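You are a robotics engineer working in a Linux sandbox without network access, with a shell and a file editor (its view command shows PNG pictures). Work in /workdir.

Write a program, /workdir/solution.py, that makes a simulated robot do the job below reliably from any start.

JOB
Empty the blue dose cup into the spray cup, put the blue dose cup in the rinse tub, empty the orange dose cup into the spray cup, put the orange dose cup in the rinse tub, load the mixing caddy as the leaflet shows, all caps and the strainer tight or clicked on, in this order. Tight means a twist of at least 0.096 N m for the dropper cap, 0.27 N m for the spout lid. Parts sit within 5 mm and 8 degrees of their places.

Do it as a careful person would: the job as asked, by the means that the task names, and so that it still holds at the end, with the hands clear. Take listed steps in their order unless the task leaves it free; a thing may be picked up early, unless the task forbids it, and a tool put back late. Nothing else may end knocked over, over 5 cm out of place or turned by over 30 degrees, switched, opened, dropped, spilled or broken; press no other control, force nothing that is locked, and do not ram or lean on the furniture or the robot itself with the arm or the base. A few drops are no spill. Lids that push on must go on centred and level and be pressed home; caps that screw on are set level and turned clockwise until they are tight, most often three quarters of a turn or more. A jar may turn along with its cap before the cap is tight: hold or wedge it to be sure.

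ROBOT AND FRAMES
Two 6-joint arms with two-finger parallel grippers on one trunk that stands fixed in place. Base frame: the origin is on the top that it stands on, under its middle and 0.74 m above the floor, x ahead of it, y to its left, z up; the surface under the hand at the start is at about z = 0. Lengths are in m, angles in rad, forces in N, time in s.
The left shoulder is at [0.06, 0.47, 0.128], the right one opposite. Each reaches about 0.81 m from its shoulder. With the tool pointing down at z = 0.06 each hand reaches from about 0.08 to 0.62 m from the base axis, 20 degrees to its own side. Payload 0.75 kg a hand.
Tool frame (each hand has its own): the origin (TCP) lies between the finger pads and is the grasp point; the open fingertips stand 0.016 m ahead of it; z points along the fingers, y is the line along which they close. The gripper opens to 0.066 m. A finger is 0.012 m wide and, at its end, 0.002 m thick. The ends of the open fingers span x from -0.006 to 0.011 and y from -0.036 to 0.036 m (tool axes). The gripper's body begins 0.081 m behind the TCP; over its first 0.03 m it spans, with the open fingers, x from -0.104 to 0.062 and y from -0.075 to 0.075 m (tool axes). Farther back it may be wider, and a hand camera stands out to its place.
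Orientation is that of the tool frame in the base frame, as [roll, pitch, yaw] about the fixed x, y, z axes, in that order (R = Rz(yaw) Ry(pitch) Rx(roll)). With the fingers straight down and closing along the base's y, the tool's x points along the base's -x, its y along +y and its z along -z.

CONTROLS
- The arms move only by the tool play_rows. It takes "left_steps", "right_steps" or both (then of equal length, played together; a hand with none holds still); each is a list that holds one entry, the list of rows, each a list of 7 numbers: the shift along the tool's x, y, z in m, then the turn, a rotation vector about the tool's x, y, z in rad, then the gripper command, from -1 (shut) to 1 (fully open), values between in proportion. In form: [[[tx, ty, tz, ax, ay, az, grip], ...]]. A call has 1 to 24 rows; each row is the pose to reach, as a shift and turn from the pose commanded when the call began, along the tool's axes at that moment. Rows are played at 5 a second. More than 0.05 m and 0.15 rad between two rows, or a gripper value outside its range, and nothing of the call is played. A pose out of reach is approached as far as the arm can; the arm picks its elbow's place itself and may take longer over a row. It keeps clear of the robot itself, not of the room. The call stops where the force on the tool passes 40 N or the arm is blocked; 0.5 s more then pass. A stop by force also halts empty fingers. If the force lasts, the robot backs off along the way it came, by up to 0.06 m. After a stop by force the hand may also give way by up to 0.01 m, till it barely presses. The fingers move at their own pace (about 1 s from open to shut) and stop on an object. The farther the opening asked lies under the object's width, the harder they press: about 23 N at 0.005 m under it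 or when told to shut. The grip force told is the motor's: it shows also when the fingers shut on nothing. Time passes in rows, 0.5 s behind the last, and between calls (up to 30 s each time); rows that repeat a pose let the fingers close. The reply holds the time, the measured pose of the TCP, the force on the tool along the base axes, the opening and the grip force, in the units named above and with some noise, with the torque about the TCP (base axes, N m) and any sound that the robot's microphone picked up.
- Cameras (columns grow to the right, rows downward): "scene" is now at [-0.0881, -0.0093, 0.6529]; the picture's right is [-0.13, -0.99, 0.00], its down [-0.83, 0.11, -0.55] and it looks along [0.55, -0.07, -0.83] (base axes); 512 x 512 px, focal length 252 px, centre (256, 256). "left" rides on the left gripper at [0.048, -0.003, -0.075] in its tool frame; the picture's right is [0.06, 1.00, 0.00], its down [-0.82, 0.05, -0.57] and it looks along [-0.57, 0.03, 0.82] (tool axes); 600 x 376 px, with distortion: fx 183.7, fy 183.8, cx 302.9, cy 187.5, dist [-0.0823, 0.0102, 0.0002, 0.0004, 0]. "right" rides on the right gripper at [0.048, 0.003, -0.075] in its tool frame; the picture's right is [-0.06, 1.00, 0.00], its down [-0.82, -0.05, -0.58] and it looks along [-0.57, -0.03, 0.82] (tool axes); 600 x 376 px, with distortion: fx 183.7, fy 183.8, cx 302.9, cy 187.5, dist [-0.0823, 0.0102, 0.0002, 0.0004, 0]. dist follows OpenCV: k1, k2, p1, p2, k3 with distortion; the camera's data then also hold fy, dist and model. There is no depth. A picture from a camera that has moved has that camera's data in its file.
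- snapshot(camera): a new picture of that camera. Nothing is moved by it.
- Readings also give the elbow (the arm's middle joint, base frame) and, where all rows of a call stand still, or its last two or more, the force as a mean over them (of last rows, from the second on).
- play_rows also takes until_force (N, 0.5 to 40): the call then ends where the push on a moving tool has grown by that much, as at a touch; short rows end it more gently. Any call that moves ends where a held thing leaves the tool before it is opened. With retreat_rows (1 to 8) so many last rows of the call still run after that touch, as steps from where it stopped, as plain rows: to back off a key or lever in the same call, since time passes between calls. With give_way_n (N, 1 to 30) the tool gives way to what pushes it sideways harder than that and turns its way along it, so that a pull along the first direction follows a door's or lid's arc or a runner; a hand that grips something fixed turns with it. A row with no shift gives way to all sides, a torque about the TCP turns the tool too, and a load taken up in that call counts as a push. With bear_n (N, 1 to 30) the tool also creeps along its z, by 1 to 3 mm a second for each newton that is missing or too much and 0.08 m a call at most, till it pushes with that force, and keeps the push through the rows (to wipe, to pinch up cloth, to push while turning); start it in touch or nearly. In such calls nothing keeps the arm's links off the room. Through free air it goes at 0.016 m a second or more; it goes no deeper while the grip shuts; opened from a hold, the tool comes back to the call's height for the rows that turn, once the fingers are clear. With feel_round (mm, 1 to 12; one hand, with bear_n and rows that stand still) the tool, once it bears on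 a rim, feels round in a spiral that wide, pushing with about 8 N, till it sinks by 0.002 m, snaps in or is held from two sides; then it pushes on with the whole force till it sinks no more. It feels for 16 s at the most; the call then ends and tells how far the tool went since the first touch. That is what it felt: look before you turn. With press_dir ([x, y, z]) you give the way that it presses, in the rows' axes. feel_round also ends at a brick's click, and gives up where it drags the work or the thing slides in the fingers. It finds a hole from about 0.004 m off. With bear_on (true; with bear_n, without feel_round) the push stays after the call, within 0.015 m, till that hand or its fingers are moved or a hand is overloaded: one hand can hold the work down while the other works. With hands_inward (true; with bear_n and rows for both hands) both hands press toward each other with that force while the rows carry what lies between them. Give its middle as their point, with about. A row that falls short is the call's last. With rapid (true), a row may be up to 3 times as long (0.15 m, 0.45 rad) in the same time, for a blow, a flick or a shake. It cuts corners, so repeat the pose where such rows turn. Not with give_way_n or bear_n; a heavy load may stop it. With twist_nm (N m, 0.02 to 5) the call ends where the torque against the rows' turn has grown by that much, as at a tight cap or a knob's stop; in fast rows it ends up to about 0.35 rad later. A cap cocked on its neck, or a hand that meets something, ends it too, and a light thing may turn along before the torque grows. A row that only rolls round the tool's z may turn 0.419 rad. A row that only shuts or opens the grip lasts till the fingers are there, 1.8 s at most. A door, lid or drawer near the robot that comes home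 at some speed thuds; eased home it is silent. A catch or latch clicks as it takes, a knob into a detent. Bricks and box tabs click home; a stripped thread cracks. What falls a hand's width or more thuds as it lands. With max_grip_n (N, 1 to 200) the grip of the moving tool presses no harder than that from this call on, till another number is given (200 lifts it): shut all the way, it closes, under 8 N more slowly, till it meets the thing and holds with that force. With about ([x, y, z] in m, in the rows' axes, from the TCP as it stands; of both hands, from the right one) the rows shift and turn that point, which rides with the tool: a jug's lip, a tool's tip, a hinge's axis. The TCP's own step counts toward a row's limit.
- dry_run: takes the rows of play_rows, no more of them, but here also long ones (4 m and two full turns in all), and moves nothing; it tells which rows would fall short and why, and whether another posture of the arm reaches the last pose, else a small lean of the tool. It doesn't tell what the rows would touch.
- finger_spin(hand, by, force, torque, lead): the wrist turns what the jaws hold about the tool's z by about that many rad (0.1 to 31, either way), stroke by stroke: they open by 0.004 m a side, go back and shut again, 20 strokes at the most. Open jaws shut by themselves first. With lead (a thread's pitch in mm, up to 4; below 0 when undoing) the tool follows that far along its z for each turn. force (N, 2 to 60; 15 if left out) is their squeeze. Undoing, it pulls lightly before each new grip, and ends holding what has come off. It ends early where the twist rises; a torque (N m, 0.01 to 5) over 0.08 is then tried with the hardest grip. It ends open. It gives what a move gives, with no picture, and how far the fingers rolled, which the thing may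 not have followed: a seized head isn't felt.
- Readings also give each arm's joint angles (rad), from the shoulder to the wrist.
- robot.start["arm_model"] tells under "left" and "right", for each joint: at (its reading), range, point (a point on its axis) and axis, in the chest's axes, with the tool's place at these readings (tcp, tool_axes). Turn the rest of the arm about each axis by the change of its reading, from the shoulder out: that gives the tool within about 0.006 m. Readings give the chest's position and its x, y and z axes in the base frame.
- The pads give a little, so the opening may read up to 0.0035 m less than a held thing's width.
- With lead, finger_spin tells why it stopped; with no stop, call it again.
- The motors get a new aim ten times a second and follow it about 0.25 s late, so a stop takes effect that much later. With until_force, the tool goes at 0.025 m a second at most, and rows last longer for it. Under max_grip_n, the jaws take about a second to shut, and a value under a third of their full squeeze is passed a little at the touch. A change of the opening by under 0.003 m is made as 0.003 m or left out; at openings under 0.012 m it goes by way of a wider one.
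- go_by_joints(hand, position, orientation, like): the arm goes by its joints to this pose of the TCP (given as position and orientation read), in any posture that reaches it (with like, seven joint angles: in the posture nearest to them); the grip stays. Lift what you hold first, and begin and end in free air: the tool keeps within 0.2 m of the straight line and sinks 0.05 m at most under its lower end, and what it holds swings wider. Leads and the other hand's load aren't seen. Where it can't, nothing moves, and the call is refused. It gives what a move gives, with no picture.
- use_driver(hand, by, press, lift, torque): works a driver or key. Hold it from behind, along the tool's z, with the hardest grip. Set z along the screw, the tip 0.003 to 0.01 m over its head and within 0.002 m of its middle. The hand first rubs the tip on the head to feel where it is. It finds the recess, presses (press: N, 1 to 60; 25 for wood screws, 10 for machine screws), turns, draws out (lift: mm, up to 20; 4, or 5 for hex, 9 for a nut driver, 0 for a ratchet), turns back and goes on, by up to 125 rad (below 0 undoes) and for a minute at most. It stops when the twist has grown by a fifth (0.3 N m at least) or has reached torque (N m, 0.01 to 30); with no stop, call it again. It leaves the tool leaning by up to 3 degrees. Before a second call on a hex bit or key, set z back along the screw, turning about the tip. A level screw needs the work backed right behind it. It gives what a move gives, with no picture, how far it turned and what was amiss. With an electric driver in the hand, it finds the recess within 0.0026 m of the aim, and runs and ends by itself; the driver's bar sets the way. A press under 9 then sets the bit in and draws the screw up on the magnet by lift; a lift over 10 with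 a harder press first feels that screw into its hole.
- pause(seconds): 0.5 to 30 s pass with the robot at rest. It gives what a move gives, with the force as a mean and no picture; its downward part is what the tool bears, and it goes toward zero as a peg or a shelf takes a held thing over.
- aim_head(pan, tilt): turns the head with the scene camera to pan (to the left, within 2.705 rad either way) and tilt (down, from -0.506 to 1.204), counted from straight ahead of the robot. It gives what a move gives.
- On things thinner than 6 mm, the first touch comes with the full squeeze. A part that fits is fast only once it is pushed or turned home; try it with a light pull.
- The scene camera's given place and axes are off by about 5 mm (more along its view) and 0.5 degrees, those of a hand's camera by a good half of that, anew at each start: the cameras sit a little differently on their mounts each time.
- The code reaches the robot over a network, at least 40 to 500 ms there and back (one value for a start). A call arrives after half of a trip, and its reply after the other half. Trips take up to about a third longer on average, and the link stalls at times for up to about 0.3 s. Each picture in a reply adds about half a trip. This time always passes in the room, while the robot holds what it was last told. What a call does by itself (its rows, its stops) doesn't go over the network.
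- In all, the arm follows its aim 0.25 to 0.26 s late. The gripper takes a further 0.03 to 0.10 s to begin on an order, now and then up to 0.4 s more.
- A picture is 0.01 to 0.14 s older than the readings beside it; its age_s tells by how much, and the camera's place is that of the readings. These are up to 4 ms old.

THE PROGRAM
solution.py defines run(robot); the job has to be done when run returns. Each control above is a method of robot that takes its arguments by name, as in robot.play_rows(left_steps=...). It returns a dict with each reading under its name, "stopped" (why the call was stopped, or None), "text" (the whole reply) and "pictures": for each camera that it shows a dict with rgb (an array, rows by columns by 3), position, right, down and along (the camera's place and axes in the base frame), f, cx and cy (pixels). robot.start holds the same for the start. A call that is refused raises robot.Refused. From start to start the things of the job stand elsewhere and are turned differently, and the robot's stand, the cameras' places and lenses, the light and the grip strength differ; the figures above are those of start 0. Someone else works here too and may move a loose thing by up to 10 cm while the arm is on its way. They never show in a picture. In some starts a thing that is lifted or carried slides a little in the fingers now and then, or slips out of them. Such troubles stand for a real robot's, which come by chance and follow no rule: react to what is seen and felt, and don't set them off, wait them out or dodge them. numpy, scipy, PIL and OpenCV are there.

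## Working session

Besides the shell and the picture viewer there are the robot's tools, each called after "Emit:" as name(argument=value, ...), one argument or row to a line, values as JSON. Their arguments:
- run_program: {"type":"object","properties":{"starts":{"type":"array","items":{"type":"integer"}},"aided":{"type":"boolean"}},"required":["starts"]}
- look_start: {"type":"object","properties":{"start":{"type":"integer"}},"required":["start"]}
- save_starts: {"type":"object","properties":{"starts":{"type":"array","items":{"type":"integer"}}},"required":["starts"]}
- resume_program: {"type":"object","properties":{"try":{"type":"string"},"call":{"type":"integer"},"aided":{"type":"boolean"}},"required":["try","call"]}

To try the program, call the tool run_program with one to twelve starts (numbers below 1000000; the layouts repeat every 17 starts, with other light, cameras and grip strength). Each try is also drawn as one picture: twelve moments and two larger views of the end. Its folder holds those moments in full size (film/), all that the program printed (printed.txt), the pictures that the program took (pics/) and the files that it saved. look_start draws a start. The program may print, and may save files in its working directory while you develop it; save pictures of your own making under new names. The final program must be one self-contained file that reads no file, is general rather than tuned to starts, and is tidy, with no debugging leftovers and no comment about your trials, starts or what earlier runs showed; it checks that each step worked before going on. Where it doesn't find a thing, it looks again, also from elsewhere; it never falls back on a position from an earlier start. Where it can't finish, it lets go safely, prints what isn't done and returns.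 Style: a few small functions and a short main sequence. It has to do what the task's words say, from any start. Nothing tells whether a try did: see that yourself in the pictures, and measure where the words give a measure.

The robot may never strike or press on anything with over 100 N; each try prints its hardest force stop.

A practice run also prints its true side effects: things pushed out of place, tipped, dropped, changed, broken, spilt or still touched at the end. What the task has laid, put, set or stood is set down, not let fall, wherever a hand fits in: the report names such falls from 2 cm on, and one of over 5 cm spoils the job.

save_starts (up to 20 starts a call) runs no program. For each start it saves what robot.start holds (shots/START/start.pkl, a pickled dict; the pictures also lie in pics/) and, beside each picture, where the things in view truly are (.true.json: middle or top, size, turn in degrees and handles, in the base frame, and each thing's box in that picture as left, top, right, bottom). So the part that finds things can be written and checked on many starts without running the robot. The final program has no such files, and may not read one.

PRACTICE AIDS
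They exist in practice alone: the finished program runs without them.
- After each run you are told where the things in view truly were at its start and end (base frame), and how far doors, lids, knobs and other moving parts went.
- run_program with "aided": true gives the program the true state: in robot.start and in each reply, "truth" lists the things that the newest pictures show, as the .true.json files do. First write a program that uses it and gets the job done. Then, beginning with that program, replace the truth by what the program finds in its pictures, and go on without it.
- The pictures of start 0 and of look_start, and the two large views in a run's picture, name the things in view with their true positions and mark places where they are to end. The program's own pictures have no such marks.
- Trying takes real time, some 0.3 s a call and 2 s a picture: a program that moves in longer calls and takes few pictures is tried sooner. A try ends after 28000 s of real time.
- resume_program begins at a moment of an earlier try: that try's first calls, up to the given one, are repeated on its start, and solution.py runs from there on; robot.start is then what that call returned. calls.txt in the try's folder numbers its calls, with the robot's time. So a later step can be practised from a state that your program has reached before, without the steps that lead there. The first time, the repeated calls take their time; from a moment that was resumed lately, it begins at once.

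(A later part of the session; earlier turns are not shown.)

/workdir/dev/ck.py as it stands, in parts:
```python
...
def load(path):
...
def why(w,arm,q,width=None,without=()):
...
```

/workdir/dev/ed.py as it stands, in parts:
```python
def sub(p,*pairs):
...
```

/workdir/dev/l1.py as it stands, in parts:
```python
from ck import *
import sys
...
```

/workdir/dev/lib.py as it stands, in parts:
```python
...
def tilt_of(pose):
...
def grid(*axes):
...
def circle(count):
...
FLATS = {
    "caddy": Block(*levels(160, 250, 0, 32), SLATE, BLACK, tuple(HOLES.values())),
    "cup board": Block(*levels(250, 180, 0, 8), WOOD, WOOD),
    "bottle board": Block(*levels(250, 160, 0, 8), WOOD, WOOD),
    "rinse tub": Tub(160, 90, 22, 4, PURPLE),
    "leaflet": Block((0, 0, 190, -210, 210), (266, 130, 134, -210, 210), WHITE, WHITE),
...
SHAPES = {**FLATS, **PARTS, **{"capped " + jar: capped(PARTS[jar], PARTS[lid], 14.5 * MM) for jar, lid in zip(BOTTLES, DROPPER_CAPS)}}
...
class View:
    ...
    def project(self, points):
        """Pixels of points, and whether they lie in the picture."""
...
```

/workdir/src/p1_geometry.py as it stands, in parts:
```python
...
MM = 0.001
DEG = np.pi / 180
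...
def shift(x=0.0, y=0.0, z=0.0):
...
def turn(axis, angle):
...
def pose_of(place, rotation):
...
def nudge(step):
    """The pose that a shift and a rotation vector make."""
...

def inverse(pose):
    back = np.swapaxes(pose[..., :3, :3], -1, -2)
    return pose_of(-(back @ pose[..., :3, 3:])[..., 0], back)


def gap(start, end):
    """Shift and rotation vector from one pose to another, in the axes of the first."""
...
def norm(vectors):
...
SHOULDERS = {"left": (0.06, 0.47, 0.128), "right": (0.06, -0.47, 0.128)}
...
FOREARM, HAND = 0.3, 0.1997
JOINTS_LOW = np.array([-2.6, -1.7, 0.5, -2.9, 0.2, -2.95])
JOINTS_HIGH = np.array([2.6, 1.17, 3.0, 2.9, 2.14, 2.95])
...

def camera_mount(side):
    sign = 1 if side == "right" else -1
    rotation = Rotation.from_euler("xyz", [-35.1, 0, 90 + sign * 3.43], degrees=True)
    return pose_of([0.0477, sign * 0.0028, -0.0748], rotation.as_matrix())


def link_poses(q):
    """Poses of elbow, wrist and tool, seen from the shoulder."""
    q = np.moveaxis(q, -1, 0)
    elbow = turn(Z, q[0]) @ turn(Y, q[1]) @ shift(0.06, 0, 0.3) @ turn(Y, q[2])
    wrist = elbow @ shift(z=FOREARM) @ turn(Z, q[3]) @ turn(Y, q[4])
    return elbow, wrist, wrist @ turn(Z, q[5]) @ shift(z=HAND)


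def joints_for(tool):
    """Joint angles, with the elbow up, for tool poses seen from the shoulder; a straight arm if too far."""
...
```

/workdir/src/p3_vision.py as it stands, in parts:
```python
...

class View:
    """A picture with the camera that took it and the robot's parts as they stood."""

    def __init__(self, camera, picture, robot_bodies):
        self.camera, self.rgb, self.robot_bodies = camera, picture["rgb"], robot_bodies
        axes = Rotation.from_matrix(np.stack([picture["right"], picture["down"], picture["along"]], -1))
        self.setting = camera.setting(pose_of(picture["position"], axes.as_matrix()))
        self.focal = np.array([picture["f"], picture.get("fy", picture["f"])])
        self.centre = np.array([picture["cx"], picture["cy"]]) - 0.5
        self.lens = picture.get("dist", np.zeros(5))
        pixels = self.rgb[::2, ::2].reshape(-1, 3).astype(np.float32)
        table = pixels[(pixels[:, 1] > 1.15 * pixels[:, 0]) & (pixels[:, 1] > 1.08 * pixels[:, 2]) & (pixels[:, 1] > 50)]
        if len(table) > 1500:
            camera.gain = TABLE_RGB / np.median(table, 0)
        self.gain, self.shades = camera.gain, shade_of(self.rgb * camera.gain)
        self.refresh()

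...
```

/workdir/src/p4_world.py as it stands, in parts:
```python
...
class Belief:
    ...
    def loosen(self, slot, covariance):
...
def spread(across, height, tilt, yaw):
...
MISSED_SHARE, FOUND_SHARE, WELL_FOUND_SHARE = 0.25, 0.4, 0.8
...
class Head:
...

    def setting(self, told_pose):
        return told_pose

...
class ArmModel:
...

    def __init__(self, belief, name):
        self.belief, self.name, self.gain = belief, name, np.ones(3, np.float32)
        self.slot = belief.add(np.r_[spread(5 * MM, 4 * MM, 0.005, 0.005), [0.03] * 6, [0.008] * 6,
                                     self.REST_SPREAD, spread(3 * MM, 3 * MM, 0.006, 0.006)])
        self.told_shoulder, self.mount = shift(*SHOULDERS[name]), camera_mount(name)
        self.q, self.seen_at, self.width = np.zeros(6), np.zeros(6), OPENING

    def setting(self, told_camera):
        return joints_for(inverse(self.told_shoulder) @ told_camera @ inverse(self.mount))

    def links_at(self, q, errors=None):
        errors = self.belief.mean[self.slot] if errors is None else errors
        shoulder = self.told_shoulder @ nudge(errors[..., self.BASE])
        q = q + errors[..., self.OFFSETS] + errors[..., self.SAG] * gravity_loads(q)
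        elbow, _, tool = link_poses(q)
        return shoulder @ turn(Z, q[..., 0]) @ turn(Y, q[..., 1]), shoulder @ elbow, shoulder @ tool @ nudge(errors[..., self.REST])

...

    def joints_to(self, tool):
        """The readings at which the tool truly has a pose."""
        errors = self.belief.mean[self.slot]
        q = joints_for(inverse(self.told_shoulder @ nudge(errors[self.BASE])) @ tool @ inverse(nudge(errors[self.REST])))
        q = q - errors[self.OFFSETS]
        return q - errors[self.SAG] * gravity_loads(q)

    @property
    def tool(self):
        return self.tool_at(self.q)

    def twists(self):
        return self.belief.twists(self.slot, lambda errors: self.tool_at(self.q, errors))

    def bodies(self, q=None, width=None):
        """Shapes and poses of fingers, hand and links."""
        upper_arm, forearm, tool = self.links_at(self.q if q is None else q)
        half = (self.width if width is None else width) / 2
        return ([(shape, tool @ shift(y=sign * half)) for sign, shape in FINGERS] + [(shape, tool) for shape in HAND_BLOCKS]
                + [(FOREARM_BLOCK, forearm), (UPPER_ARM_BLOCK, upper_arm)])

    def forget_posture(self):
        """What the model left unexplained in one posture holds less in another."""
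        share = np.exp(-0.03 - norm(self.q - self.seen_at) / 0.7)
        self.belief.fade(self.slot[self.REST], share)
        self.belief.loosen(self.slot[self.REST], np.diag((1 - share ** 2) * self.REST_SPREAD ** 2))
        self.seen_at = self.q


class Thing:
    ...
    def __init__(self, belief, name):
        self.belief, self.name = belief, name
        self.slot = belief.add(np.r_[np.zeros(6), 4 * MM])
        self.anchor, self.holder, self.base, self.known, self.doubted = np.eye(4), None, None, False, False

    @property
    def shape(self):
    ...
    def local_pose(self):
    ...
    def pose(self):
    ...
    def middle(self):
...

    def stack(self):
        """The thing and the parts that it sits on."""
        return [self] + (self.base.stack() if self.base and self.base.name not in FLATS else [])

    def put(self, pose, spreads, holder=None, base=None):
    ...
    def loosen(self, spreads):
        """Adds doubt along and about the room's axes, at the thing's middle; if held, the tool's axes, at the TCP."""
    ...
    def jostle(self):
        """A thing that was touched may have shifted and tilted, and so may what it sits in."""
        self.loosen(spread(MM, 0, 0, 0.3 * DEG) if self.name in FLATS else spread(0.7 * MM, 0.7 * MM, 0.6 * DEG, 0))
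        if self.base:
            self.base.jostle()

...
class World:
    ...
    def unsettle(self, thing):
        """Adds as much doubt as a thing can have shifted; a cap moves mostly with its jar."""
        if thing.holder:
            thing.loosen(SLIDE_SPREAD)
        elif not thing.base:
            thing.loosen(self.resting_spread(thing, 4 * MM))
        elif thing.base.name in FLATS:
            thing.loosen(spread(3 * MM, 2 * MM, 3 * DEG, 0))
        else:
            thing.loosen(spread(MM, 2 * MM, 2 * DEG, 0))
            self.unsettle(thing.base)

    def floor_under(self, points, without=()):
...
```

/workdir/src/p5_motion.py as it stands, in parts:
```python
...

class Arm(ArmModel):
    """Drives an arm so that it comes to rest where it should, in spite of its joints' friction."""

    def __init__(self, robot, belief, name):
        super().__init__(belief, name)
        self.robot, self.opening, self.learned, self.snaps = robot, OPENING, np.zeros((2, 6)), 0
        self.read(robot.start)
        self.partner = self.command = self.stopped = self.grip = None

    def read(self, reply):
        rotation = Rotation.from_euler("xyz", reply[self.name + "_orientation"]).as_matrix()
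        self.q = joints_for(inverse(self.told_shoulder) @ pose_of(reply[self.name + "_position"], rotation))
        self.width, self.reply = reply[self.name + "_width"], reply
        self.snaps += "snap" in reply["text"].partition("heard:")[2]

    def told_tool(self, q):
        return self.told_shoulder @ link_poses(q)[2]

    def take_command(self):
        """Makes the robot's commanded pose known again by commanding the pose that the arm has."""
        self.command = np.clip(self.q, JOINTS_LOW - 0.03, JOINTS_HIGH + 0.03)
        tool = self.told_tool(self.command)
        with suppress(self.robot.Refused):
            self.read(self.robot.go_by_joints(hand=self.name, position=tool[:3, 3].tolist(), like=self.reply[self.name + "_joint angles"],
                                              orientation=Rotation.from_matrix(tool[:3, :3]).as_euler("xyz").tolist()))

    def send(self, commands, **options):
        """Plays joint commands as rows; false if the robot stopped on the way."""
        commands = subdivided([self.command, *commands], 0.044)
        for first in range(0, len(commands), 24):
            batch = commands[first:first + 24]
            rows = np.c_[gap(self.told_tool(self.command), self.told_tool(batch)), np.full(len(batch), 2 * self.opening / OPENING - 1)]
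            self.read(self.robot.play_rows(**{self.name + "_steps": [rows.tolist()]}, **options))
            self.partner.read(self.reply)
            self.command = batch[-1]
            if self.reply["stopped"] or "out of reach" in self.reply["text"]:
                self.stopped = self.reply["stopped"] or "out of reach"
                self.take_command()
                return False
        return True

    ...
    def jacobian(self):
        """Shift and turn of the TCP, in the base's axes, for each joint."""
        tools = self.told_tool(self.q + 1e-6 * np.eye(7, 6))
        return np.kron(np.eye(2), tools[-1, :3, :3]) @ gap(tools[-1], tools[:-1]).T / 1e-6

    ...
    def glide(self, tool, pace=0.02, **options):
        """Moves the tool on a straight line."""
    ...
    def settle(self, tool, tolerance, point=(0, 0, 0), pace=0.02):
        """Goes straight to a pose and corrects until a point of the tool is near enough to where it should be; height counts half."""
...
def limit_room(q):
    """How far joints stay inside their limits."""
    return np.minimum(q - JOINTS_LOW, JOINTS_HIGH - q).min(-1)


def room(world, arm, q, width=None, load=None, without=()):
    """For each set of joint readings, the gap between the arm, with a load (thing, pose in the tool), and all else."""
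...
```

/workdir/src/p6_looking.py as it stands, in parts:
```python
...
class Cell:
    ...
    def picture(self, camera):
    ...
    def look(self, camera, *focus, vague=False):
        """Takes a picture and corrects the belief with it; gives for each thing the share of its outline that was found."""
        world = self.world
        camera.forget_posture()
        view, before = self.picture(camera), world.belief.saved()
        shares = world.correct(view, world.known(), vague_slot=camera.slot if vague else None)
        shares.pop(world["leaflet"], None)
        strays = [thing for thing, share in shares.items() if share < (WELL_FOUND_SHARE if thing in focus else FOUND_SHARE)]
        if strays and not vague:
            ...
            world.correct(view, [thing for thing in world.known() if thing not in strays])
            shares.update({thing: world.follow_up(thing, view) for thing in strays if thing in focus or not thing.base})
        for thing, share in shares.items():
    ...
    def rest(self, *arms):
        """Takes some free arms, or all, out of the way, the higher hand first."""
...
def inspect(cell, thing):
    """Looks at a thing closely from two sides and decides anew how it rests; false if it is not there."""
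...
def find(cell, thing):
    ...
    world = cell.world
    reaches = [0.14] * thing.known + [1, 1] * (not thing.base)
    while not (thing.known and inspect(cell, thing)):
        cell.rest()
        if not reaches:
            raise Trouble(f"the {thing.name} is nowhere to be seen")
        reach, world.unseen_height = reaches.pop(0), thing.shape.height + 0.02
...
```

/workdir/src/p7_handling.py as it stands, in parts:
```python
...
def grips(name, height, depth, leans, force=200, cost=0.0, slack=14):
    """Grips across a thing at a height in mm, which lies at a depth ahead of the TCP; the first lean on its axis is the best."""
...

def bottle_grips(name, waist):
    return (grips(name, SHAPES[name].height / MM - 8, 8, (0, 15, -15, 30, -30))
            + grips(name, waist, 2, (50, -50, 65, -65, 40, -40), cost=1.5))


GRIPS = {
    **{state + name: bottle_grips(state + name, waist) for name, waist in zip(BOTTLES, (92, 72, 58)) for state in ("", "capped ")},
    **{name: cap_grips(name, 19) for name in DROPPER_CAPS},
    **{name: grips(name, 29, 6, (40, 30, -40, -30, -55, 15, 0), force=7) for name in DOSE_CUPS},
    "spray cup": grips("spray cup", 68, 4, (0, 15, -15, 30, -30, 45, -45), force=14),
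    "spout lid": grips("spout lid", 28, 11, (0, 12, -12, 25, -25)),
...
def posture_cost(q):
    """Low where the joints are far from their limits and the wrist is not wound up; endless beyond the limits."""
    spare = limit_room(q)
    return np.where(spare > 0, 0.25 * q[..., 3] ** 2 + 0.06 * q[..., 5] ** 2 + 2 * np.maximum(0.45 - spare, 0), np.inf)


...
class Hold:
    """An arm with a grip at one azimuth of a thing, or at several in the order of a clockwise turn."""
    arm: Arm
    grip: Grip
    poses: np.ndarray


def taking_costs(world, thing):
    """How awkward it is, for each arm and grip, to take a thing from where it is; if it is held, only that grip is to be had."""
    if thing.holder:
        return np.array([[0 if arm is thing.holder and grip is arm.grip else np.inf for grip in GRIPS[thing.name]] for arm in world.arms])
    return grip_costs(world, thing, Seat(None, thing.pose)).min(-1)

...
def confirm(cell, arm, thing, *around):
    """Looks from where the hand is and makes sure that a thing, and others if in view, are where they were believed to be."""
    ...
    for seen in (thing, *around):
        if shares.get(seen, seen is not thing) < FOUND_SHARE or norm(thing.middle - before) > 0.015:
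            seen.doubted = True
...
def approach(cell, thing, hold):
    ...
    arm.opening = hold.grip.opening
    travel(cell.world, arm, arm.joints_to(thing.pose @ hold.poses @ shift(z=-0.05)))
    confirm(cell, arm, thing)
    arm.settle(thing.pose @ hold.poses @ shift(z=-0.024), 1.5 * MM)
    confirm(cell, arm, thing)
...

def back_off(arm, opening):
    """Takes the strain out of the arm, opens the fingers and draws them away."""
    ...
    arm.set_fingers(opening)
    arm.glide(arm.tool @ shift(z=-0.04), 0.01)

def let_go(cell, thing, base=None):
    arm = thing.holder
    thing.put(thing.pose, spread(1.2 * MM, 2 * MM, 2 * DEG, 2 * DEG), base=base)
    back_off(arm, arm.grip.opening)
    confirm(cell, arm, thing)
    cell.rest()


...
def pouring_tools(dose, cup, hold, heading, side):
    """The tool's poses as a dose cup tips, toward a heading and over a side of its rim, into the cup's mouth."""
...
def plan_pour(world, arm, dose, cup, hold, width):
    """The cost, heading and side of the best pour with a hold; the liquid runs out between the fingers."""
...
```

View /tmp/a.png

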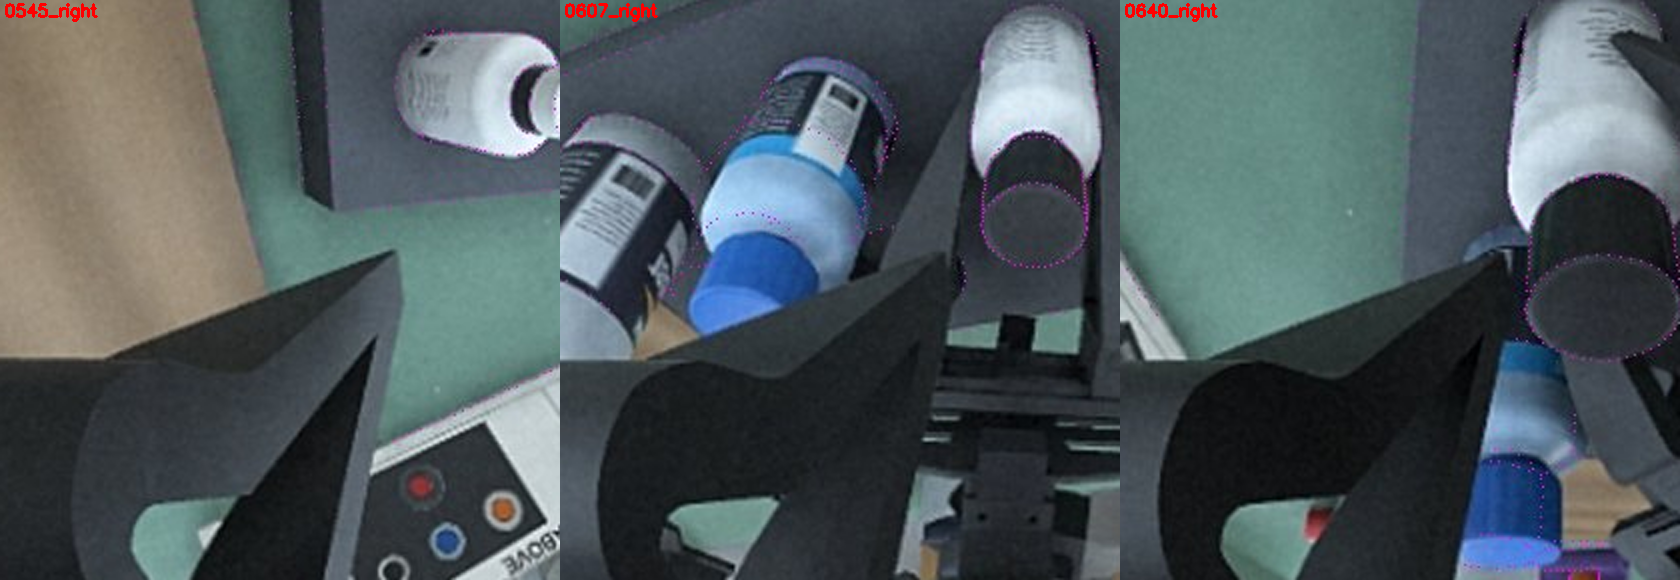

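```bash
cd /workdir; rm -rf bak/src_036; cp -r src bak/src_036; cd dev; cat > edit1.py <<'E'
from ed import sub
sub('p1_geometry.py',
 ('def camera_mount(side):','def link_poses'),'',
 'JOINTS_LOW = np.array([-2.6, -1.7, 0.5,','JOINTS_LOW = np.array([-2.6, -1.7, 0.55,',
 '''def inverse(pose):''','''def displaced(pose, step):
    """A pose after a shift and a turn about its own place, both in the base's axes."""
    return pose_of(pose[..., :3, 3] + step[..., :3], nudge(step)[..., :3, :3] @ pose[..., :3, :3])


def inverse(pose):''')
sub('p3_vision.py',
 '''        axes = Rotation.from_matrix(np.stack([picture["right"], picture["down"], picture["along"]], -1))
        self.setting = camera.setting(pose_of(picture["position"], axes.as_matrix()))
''','''        self.setting = camera.setting(told_camera(picture))
''',
 '''class View:''','''def told_camera(picture):
    axes = Rotation.from_matrix(np.stack([picture["right"], picture["down"], picture["along"]], -1))
    return pose_of(picture["position"], axes.as_matrix())


class View:''')
sub('p4_world.py',
 'def __init__(self, belief, name):\n        self.belief, self.name, self.gain','def __init__(self, belief, name, mount):\n        self.belief, self.name, self.gain',
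 'shift(*SHOULDERS[name]), camera_mount(name)','shift(*SHOULDERS[name]), mount',
 '''    def setting(self, told_camera):
        return joints_for(inverse(self.told_shoulder) @ told_camera @ inverse(self.mount))''',
 '''    def setting(self, told_pose):
        return joints_for(inverse(self.told_shoulder) @ told_pose @ inverse(self.mount))''',
 'shoulder @ tool @ nudge(errors[..., self.REST])','displaced(shoulder @ tool, errors[..., self.REST])',
 '@ tool @ inverse(nudge(errors[self.REST])))','@ displaced(tool, -errors[self.REST]))',
 'norm(self.q - self.seen_at) / 0.7','norm((self.q - self.seen_at)[:5]) / 0.7',
 '''        self.anchor, self.holder, self.base, self.known, self.doubted = np.eye(4), None, None, False, False
''','''        self.anchor, self.holder, self.base, self.known, self.doubted = np.eye(4), None, None, False, False
        self.turned = 0.0
''',
 '''    def stack(self):
        """The thing and the parts that it sits on."""
        return [self] + (self.base.stack() if self.base and self.base.name not in FLATS else [])
''','''    @property
    def rides(self):
        """Whether it sits on another part, and so on that part's axis."""
        return bool(self.base) and self.base.name not in FLATS

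    def stack(self):
        """The thing and the parts that it sits on."""
        return [self] + (self.base.stack() if self.rides else [])
''',
 '''        self.loosen(spread(MM, 0, 0, 0.3 * DEG) if self.name in FLATS else spread(0.7 * MM, 0.7 * MM, 0.6 * DEG, 0))
''','''        self.loosen(spread(MM, 0, 0, 0.3 * DEG) if self.name in FLATS else
                    spread(0.1 * MM, 0.7 * MM, 0.1 * DEG, 0) if self.rides else spread(0.7 * MM, 0.5 * MM, 0.8 * DEG, 0))
''',
 '''        elif thing.base.name in FLATS:
            thing.loosen(spread(3 * MM, 2 * MM, 3 * DEG, 0))
        else:
            thing.loosen(spread(MM, 2 * MM, 2 * DEG, 0))
            self.unsettle(thing.base)
''','''        elif thing.rides:
            thing.loosen(spread(0.3 * MM, 2 * MM, 0.7 * DEG, 0))
            self.unsettle(thing.base)
        else:
            thing.loosen(spread(3 * MM, 2 * MM, 3 * DEG, 0))
''')
sub('p5_motion.py',
 '''        super().__init__(belief, name)
''','''        super().__init__(belief, name, inverse(told_tool(robot.start, name)) @ told_camera(robot.start["pictures"][name]))
''',
 '''        rotation = Rotation.from_euler("xyz", reply[self.name + "_orientation"]).as_matrix()
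        self.q = joints_for(inverse(self.told_shoulder) @ pose_of(reply[self.name + "_position"], rotation))
''','''        self.q = joints_for(inverse(self.told_shoulder) @ told_tool(reply, self.name))
''',
 '''class Arm(ArmModel):''','''def told_tool(reply, side):
    return pose_of(reply[side + "_position"], Rotation.from_euler("xyz", reply[side + "_orientation"]).as_matrix())


class Arm(ArmModel):''',
 '''    def told_tool(self, q):''','''    def nominal_tool(self, q):''',
 'np.clip(self.q, JOINTS_LOW - 0.03, JOINTS_HIGH + 0.03)\n        tool = self.told_tool(self.command)','np.minimum(self.q, JOINTS_HIGH + 0.03)\n        tool = self.nominal_tool(self.command)',
 'gap(self.told_tool(self.command), self.told_tool(batch))','gap(self.nominal_tool(self.command), self.nominal_tool(batch))',
 'tools = self.told_tool(self.q + 1e-6','tools = self.nominal_tool(self.q + 1e-6',
 '''    """How far joints stay inside their limits."""
    return np.minimum(q - JOINTS_LOW, JOINTS_HIGH - q).min(-1)''',
 '''    """How far joints stay inside their limits; an elbow that is too straight counts less, as it hardly moves the hand."""
    over_low = np.maximum(q - JOINTS_LOW, (q - JOINTS_LOW) * (1, 1, 0.25, 1, 1, 1))
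    return np.minimum(over_low, JOINTS_HIGH - q).min(-1)''')
sub('p6_looking.py',
 'for thing in strays if thing in focus or not thing.base})','for thing in strays if thing in focus or not thing.rides})',
 '''    reaches = [0.14] * thing.known + [1, 1] * (not thing.base)
    while not (thing.known and inspect(cell, thing)):
        cell.rest()
        if not reaches:
''','''    reaches = [0.14] * thing.known + [1] * (1 if thing.base else 2)
    while not (thing.known and inspect(cell, thing) or thing.base and not reaches):
        cell.rest()
        if not reaches:
''')
sub('p7_handling.py',
 '''def bottle_grips(name, waist):
    return (grips(name, SHAPES[name].height / MM - 8, 8, (0, 15, -15, 30, -30))
            + grips(name, waist, 2, (50, -50, 65, -65, 40, -40), cost=1.5))
''','''def bottle_grips(name, waist):
    return (grips(name, SHAPES[name].height / MM - 8, 8, (0, 15, -15, 30, -30))
            + grips(name, waist, 2, (50, -50, 65, -65, 40, -40), cost=1.5)
            + grips(name, 0.75 * waist, 2, (75, -75, 90, -90, 110, -110, 130, -130), cost=2))
''',
 '''    """Low where the joints are far from their limits and the wrist is not wound up; endless beyond the limits."""
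    spare = limit_room(q)
    return np.where(spare > 0, 0.25 * q[..., 3] ** 2 + 0.06 * q[..., 5] ** 2 + 2 * np.maximum(0.45 - spare, 0), np.inf)
''','''    """Low where the joints are far from their limits and the wrist is not wound up; high at the limits, endless beyond."""
    spare = limit_room(q)
    cost = 0.25 * q[..., 3] ** 2 + 0.06 * q[..., 5] ** 2 + 2 * np.maximum(0.45 - spare, 0) + 6 * (spare < 0)
    return np.where(spare > -0.03, cost, np.inf)
''',
 '''    """An arm with a grip at one azimuth of a thing, or at several in the order of a clockwise turn."""
    arm: Arm
    grip: Grip
    poses: np.ndarray
''','''    """An arm with a grip at one azimuth of a thing, or at several in the order of a clockwise turn."""
    arm: Arm
    grip: Grip
    poses: np.ndarray
    slant: float = 0.0


def standoff(distance, slant):
    """The tool drawn back from a thing, straight or at a slant along the gap between the fingers."""
    return shift(distance * np.sin(slant), 0, -distance * np.cos(slant))
''',
 '''        if shares.get(seen, seen is not thing) < FOUND_SHARE or norm''','''        if max(shares.get(part, part not in thing.stack()) for part in seen.stack()) < FOUND_SHARE or norm''',
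 'hold.poses @ shift(z=-0.05)))\n    confirm(cell, arm, thing)\n    arm.settle(thing.pose @ hold.poses @ shift(z=-0.024), 1.5 * MM)',
 'hold.poses @ standoff(0.05, hold.slant)))\n    confirm(cell, arm, thing)\n    arm.settle(thing.pose @ hold.poses @ standoff(0.026, hold.slant), 1.5 * MM)',
 'def back_off(arm, opening):','def back_off(arm, opening, slant=0):',
 'arm.glide(arm.tool @ shift(z=-0.04), 0.01)','arm.glide(arm.tool @ standoff(0.04, slant), 0.01)',
 '''    thing.put(thing.pose, spread(1.2 * MM, 2 * MM, 2 * DEG, 2 * DEG), base=base)
    back_off''','''    thing.put(thing.pose, spread(1.2 * MM, 2 * MM, 2 * DEG, 2 * DEG), base=base)
    if thing.rides:
        thing.put(base.pose @ shift(z=thing.local_pose[Z, 3]), spread(0.4 * MM, 2 * MM, DEG, 0), base=base)
        base.jostle()
    back_off''')
E
python3 edit1.py; python3 build.py; export OMP_NUM_THREADS=1; cat > l3.py <<'E'
from ck import *
for ckp in ('036_start0/0','036_start1/0','036_start4/0','036_start5/0','036_start6/0','036_start9/0','036_start12/0','036_start16/0'):
    c=load(ckp); w=c.world; d=w['orange dose cup']; cup=w['spray cup']
    out=[]
    for arm in w.arms:
      for g in GRIPS[d.name]:
        cost,h,s=plan_pour(w,arm,d,cup,g.pose,g.width)
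        if h is not None:
            q=arm.joints_to(pouring_tools(d,cup,g.pose,h,s)); out.append(f'{arm.name[0]}{cost:.1f}/{1000*room(w,arm,q,g.width,(d,inverse(g.pose))).min():.0f}')
    print(ckp,cup.middle.round(2),*out)
E
python3 l3.py; sed -i 's/^    for s in stopover_seats.*/    try: print(short(stopover(w,t,grip_costs(w,t,seat).min(-1))[0]))\n    except Trouble as e: print(e)/; s/from ck import \*/from ck import *\nshort=lambda s:(s.pose[:3,3].round(2),s.pose[:3,2].round(1))/' l1.py; python3 l1.py
```

```text
036_start0/0 [0.48 0.04 0.04] l1.1/4
036_start1/0 [0.31 0.24 0.05] l0.9/6 l1.2/6 l0.4/6 l0.5/6 l1.6/6
036_start4/0 [ 0.46 -0.16  0.04] r1.3/6 r1.5/6 r0.9/6
036_start5/0 [0.2  0.02 0.04] l0.9/6 l1.2/6 l0.8/6 l1.9/6 r0.8/6 r1.1/6 r1.2/4
036_start6/0 [0.25 0.13 0.05] l0.8/6 l1.0/6 l0.4/6 l0.4/6 l1.5/6 r1.4/6
036_start9/0 [0.31 0.2  0.05] l0.8/6 l1.1/6 l0.5/6 l0.5/6 l1.6/6
036_start12/0 [0.26 0.2  0.05] l0.9/6 l1.2/6 l0.5/6 l0.5/6 l1.6/6
036_start16/0 [0.49 0.13 0.05] l1.5/7 l0.8/7
036_start1/6 paint [ 0.174 -0.377  0.019] [ 0.18 -0.98 -0.01]
[0, 15, -15, 30, -30, 50, -50, 65, -65, 40, -40, 75, -75, 90, -90, 110, -110, 130, -130]
take [[inf inf inf inf inf inf inf inf inf inf inf inf inf inf inf inf inf inf inf]
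 [inf inf inf inf inf inf inf inf inf inf inf inf inf inf inf inf inf inf inf]]
final [[inf inf inf 1.6 1.  2.1 3.3 inf 3.4 inf inf inf inf inf inf inf inf inf inf]
 [0.1 0.3 0.3 0.5 0.6 1.1 2.5 1.7 2.8 1.1 2.3 inf inf inf inf inf inf inf inf]]
neither hand can take the paint anywhere
036_start6/4 reducer [ 0.496 -0.338  0.025] [ 1.    0.05 -0.  ]
[0, 15, -15, 30, -30, 50, -50, 65, -65, 40, -40, 75, -75, 90, -90, 110, -110, 130, -130]
take [[inf inf inf inf inf inf inf inf inf inf inf inf inf inf inf inf inf inf inf]
 [inf inf inf inf inf inf inf inf inf inf inf inf inf inf 3.5 2.7 3.7 3.  4.7]]
final [[inf 0.5 0.3 0.7 0.4 1.1 2.4 1.5 2.8 1.2 2.2 inf 3.8 inf inf inf inf inf inf]
 [inf 1.3 0.8 0.8 0.4 1.2 2.4 1.6 2.9 1.2 2.1 inf 4.3 inf inf inf inf inf inf]]
(array([ 0.26, -0.1 ,  0.03]), array([-1.,  0.,  0.]))
036_start6/4 paint [ 0.183 -0.358  0.018] [-1.   -0.01  0.05]
[0, 15, -15, 30, -30, 50, -50, 65, -65, 40, -40, 75, -75, 90, -90, 110, -110, 130, -130]
take [[inf inf inf inf inf inf inf inf inf inf inf inf inf inf inf inf inf inf inf]
 [inf inf inf inf inf inf inf inf inf inf inf inf inf inf inf inf inf inf inf]]
final [[inf inf inf 1.7 inf 1.5 2.5 inf 3.2 1.6 2.1 inf inf inf inf inf inf inf inf]
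 [0.1 0.3 0.3 0.6 0.5 1.1 2.5 1.8 2.9 1.1 2.3 inf 4.  inf inf inf inf inf inf]]
neither hand can take the paint anywhere
036_start12/4 reducer [ 0.489 -0.338  0.026] [ 0.97 -0.23 -0.  ]
[0, 15, -15, 30, -30, 50, -50, 65, -65, 40, -40, 75, -75, 90, -90, 110, -110, 130, -130]
take [[inf inf inf inf inf inf inf inf inf inf inf inf inf inf inf inf inf inf inf]
 [inf inf inf inf inf inf inf inf inf inf inf inf inf inf 4.5 inf inf inf inf]]
final [[inf 1.3 0.8 0.8 0.4 1.2 2.4 1.5 2.9 1.3 2.1 inf 3.9 inf inf inf inf inf inf]
 [inf 0.6 0.3 0.7 0.4 1.1 2.5 1.5 2.9 1.2 2.1 inf 4.2 inf inf inf inf inf inf]]
(array([ 0.19, -0.23,  0.03]), array([0., 1., 0.]))
```

```bash
cd /workdir/dev; export OMP_NUM_THREADS=1; cat > l4.py <<'E'
from ck import *
for ckp,name in (('036_start1/6','paint'),('036_start6/4','paint'),('036_start12/4','reducer')):
    c=load(ckp); w=c.world; t=w[name]; arm=w.arms[1]
    print(ckp,name,t.pose[:3,3].round(3),t.pose[:3,2].round(2))
    for g in GRIPS[name][5:]:
        tools=t.pose@AZIMUTHS@g.pose; q=arm.joints_to(np.array([tools,tools@shift(z=-.05),shift(z=.02)@tools]))
        ok=np.nonzero(tilt_of(tools)>100*DEG)[0]
        lr=limit_room(q).min(0); rm=room(w,arm,q,g.opening,without=[t]).min(0)
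        if not len(ok): continue
        i=ok[np.argmax(np.minimum(lr[ok]/30,rm[ok]))]
        print(round(np.arctan2(-g.pose[0,2],-g.pose[2,2])/DEG),'lr',limit_room(q[:,i]).round(2),'q',q[1,i].round(2),why(w,arm,q[0,i],g.opening,[t])[:2],round(tools[i,2,1],2))
E
python3 l4.py; python3 -c "
import cv2,glob
a=[cv2.imread(glob.glob(f'/workdir/runs/036_start{s}/pics/*scene.png')[0]) for s in (1,6)]
cv2.imwrite('/tmp/a.png',cv2.resize(cv2.hconcat([x[150:450,150:512] for x in a]),None,fx=2,fy=2,interpolation=cv2.INTER_CUBIC))"
```

```text
036_start1/6 paint [ 0.174 -0.377  0.019] [ 0.18 -0.98 -0.01]
50 lr [0.4  0.53 0.42] q [-0.46 -0.02  2.47  0.35  1.37 -2.23] [(-6.0, 2, 'table'), (-4.0, 0, 'fix1')] 0.34
-50 lr [0.41 0.54 0.42] q [-0.48 -0.01  2.46  0.34  1.37  0.9 ] [(-4.5, 0, 'table'), (-2.5, 2, 'fix1')] -0.34
65 lr [0.38 0.51 0.41] q [-0.23 -0.18  2.49  0.25  1.3  -1.99] [(-6.2, 2, 'table'), (-4.3, 0, 'fix1')] 0.34
-65 lr [0.38 0.51 0.41] q [-0.25 -0.17  2.49  0.24  1.3   1.14] [(-5.2, 0, 'table'), (-3.3, 2, 'fix1')] -0.34
40 lr [0.42 0.56 0.43] q [-0.58  0.11  2.44  0.39  1.43 -2.36] [(-5.3, 2, 'table'), (-3.3, 0, 'fix1')] 0.34
-40 lr [0.37 0.5  0.38] q [-0.67  0.06  2.5   0.41  1.38  0.59] [(-6.5, 6, 'table'), (-6.3, 2, 'fix1')] -0.17
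75 lr [0.37 0.5  0.4 ] q [ 0.01 -0.26  2.5   0.19  1.26 -1.74] [(-5.7, 2, 'table'), (-3.8, 0, 'fix1')] 0.34
-75 lr [0.37 0.5  0.4 ] q [-0.01 -0.26  2.5   0.18  1.26  1.39] [(-5.0, 0, 'table'), (-3.0, 2, 'fix1')] -0.34
90 lr [0.39 0.51 0.41] q [ 0.32 -0.28  2.49  0.03  1.24 -1.4 ] [(-4.2, 2, 'table'), (-2.3, 0, 'fix1')] 0.34
-90 lr [0.38 0.51 0.41] q [ 0.29 -0.28  2.49  0.02  1.24  1.72] [(-4.2, 0, 'table'), (-2.3, 2, 'fix1')] -0.34
110 lr [0.43 0.56 0.45] q [ 0.69 -0.17  2.44 -0.17  1.3  -1.  ] [(-5.1, 2, 'table'), (-3.3, 0, 'fix1')] 0.34
-110 lr [0.42 0.56 0.45] q [ 0.67 -0.18  2.44 -0.18  1.3   2.13] [(-5.9, 0, 'table'), (-4.0, 2, 'fix1')] -0.34
130 lr [0.48 0.62 0.5 ] q [ 0.97  0.04  2.38 -0.31  1.4  -0.71] [(-4.4, 2, 'table'), (-2.5, 0, 'fix1')] 0.34
-130 lr [0.48 0.53 0.49] q [ 0.95  0.03  2.38 -0.32  1.41  2.42] [(-5.9, 0, 'table'), (-4.0, 2, 'fix1')] -0.34
036_start6/4 paint [ 0.183 -0.358  0.018] [-1.   -0.01  0.05]
50 lr [0.33 0.45 0.34] q [ 1.96 -0.08  2.55 -0.46  1.41  2.02] [(-7.4, 0, 'table'), (-4.8, 4, 'fix1')] -0.5
-50 lr [0.4  0.53 0.4 ] q [ 1.94  0.07  2.47 -0.43  1.46 -1.23] [(-8.7, 2, 'table'), (4.3, 3, 'table')] 0.64
65 lr [0.37 0.5  0.39] q [ 1.69 -0.16  2.5  -0.36  1.38  1.74] [(-7.4, 0, 'table'), (3.3, 2, 'fix1')] -0.5
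-65 lr [0.37 0.49 0.39] q [ 1.71 -0.16  2.51 -0.35  1.38 -1.38] [(-6.6, 2, 'table'), (3.3, 4, 'fix1')] 0.5
40 lr [0.37 0.5  0.38] q [ 2.08  0.13  2.5  -0.49  1.48  2.04] [(-9.4, 0, 'table'), (-0.7, 1, 'table')] -0.64
-40 lr [0.37 0.5  0.37] q [ 2.09  0.14  2.5  -0.48  1.47 -1.09] [(-8.0, 2, 'table'), (-3.0, 4, 'table')] 0.64
75 lr [0.33 0.45 0.36] q [ 1.42 -0.34  2.55 -0.3   1.27  1.5 ] [(-4.2, 0, 'table'), (-0.8, 2, 'fix1')] -0.34
-75 lr [0.32 0.44 0.35] q [ 1.44 -0.35  2.56 -0.29  1.27 -1.62] [(-3.7, 2, 'table'), (0.3, 4, 'fix1')] 0.34
90 lr [0.32 0.44 0.36] q [ 1.01 -0.43  2.56 -0.07  1.21  1.04] [(-2.3, 2, 'fix1'), (0.9, 0, 'table')] -0.17
-90 lr [0.31 0.43 0.35] q [ 1.04 -0.45  2.57 -0.06  1.22 -2.08] [(-0.8, 0, 'fix1'), (0.8, 2, 'table')] 0.17
110 lr [0.44 0.57 0.47] q [ 0.7  -0.19  2.43  0.11  1.34  0.68] [(-1.8, 2, 'fix1'), (0.1, 0, 'table')] -0.17
-110 lr [0.26 0.28 0.29] q [ 0.57 -0.29  2.51  0.2   1.3  -2.67] [(-2.3, 0, 'fix1'), (3.8, 0, 'table')] -0.0
130 lr [0.45 0.58 0.46] q [ 0.19  0.05  2.42  0.38  1.45 -0.14] [(-4.3, 2, 'fix1'), (-2.9, 2, 'table')] 0.34
-130 lr [0.28 0.3  0.31] q [ 0.54  0.09  2.3   0.21  1.52 -2.65] [(-2.0, 0, 'fix1'), (-0.5, 2, 'table')] 0.17
036_start12/4 reducer [ 0.489 -0.338  0.026] [ 0.97 -0.23 -0.  ]
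50 lr [-0.13 -0.15 -0.11] q [ 0.03  1.25  0.2   0.55  2.29 -2.86] [(-3.1, 0, 'table'), (11.6, 2, 'leaflet')] -0.34
-50 lr [-0.14 -0.14 -0.11] q [0.03 1.26 0.2  0.54 2.28 0.28] [(-1.7, 2, 'table'), (11.8, 0, 'leaflet')] 0.34
65 lr [-0.02 -0.09 -0.  ] q [ 0.03  1.19  0.2   0.46  2.09 -2.88] [(-1.2, 0, 'table'), (9.5, 4, 'leaflet')] -0.34
-65 lr [-0.09 -0.09 -0.09] q [0.09 1.18 0.2  0.31 2.13 0.32] [(-4.0, 4, 'leaflet'), (0.5, 0, 'leaflet')] 0.17
40 lr [-0.19 -0.24 -0.21] q [-0.01  1.32  0.2   0.72  2.38 -2.91] [(-5.6, 0, 'table'), (6.6, 1, 'table')] -0.5
-40 lr [-0.19 -0.24 -0.2 ] q [-0.    1.32  0.2   0.72  2.38  0.23] [(-3.7, 2, 'table'), (-3.0, 6, 'table')] 0.5
75 lr [-0.1  -0.08 -0.08] q [ 0.05  0.75  1.    0.38  1.59 -3.03] [(-0.7, 0, 'table'), (4.3, 2, 'leaflet')] -0.34
-75 lr [0.39 0.4  0.41] q [0.05 0.77 0.97 0.38 1.6  0.12] [(-0.1, 2, 'table'), (4.1, 0, 'leaflet')] 0.34
90 lr [-0.11 -0.1  -0.09] q [ 0.08  0.5   1.41  0.35  1.17 -3.05] [(0.8, 0, 'table'), (3.4, 2, 'leaflet')] -0.34
-90 lr [0.57 0.65 0.6 ] q [0.08 0.52 1.38 0.34 1.18 0.09] [(0.8, 2, 'table'), (3.1, 0, 'leaflet')] 0.34
110 lr [0.24 0.24 0.24] q [ 0.25  0.32  1.73 -0.03  0.73 -2.71] [(0.0, 2, 'leaflet'), (5.2, 0, 'table')] -0.17
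-110 lr [0.44 0.54 0.5 ] q [ 0.24  0.32  1.71 -0.03  0.74  0.43] [(-0.2, 0, 'leaflet'), (4.3, 2, 'table')] 0.17
130 lr [0.08 0.13 0.11] q [ 0.36  0.23  2.05 -0.95  0.33 -1.75] [(-0.2, 2, 'leaflet'), (5.9, 0, 'table')] -0.17
-130 lr [0.08 0.13 0.11] q [ 0.36  0.23  2.03 -0.91  0.33  1.34] [(0.0, 0, 'leaflet'), (4.3, 2, 'table')] 0.17
```

View /tmp/a.png

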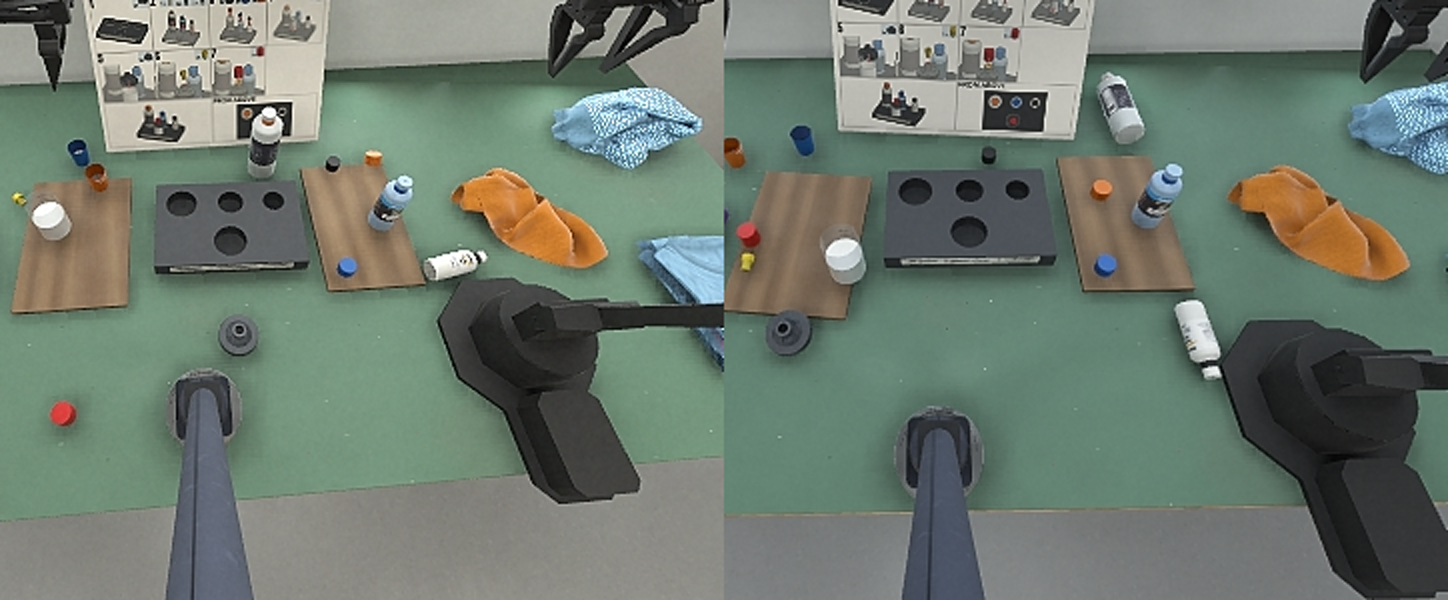

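```bash
cd /workdir/dev; export OMP_NUM_THREADS=1; sed -n 1,14p dv.py; ls /workdir/runs/036_start1/pics | head -8; cat > l5.py <<'E'
from ck import *
import glob
c=load('036_start1/0'); w=c.world
D='/workdir/runs/036_start1/pics/'
def pic(f):
    j=json.load(open(f.replace('.png','.json'))); j['rgb']=cv2.imread(f)[...,::-1].copy(); return j
ims=[]
for f in sorted(glob.glob(D+'*.png'))[:45]:
    cam=f.split('_')[-1][:-4]
    if cam=='left': continue
    p=pic(f); v=View(w.head if cam=='scene' else w.arms[1],p,[])
    P=np.array([[.17,-.47,0.0],[.06,-.36,0]])
    if not v.project(P)[1].all(): continue
    if cam=='scene' and ims: continue
    for z in (0.016,):
        g=grid(np.arange(.24,-.08,-.0008),np.arange(-.29,-.61,-.0008),[z]); uv=v.project(g)[0].reshape(400,400,2).astype(np.float32)
        im=cv2.remap((255*(p['rgb']/255.)**.6).astype(np.uint8),uv,None,cv2.INTER_CUBIC)
        ctr=(int((.47-.29)/.0008),int((.24-.06)/.0008))
        for r in (100,110): cv2.circle(im,ctr,int(r/.8),(255,0,0),1)
        cv2.putText(im,f.split('/')[-1]+str(v.eye.round(2)),(3,14),0,.45,(0,0,255),1); ims.append(im)
ims=ims[:8]+[ims[0]*0]*(8-len(ims[:8]))
cv2.imwrite('/tmp/a.png',np.vstack([np.hstack(ims[:4]),np.hstack(ims[4:])])[...,::-1])
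E
python3 l5.py
```

```text
# dev helpers on top of lib
import pickle,json,time,sys
sys.path.insert(0,'/workdir/dev')
import lib
from lib import *
np.set_printoptions(precision=4,suppress=True,linewidth=200)
def tile(ims,n,path):
    h,w=max(i.shape[0] for i in ims),max(i.shape[1] for i in ims); W=np.zeros((h*((len(ims)+n-1)//n),w*n,3),np.uint8)
    for j,im in enumerate(ims): W[j//n*h:j//n*h+im.shape[0],j%n*w:j%n*w+im.shape[1]]=im
    cv2.imwrite(path,W[...,::-1])
def readq(arm,r):
    arm.q=JOINT_SIGNS[arm.name]*np.array(r[arm.name+'_joint angles'])[[0,1,3,4,5,6]]; arm.width=r[arm.name+'_width']
def new_world():
    b=Belief(); arms=[ArmModel(b,n) for n in('left','right')]; arms[0].partner,arms[1].partner=arms[::-1]; return World(b,arms)
000_left.json
000_left.png
000_right.json
000_right.png
000_scene.json
000_scene.png
006_scene.json
006_scene.png
```

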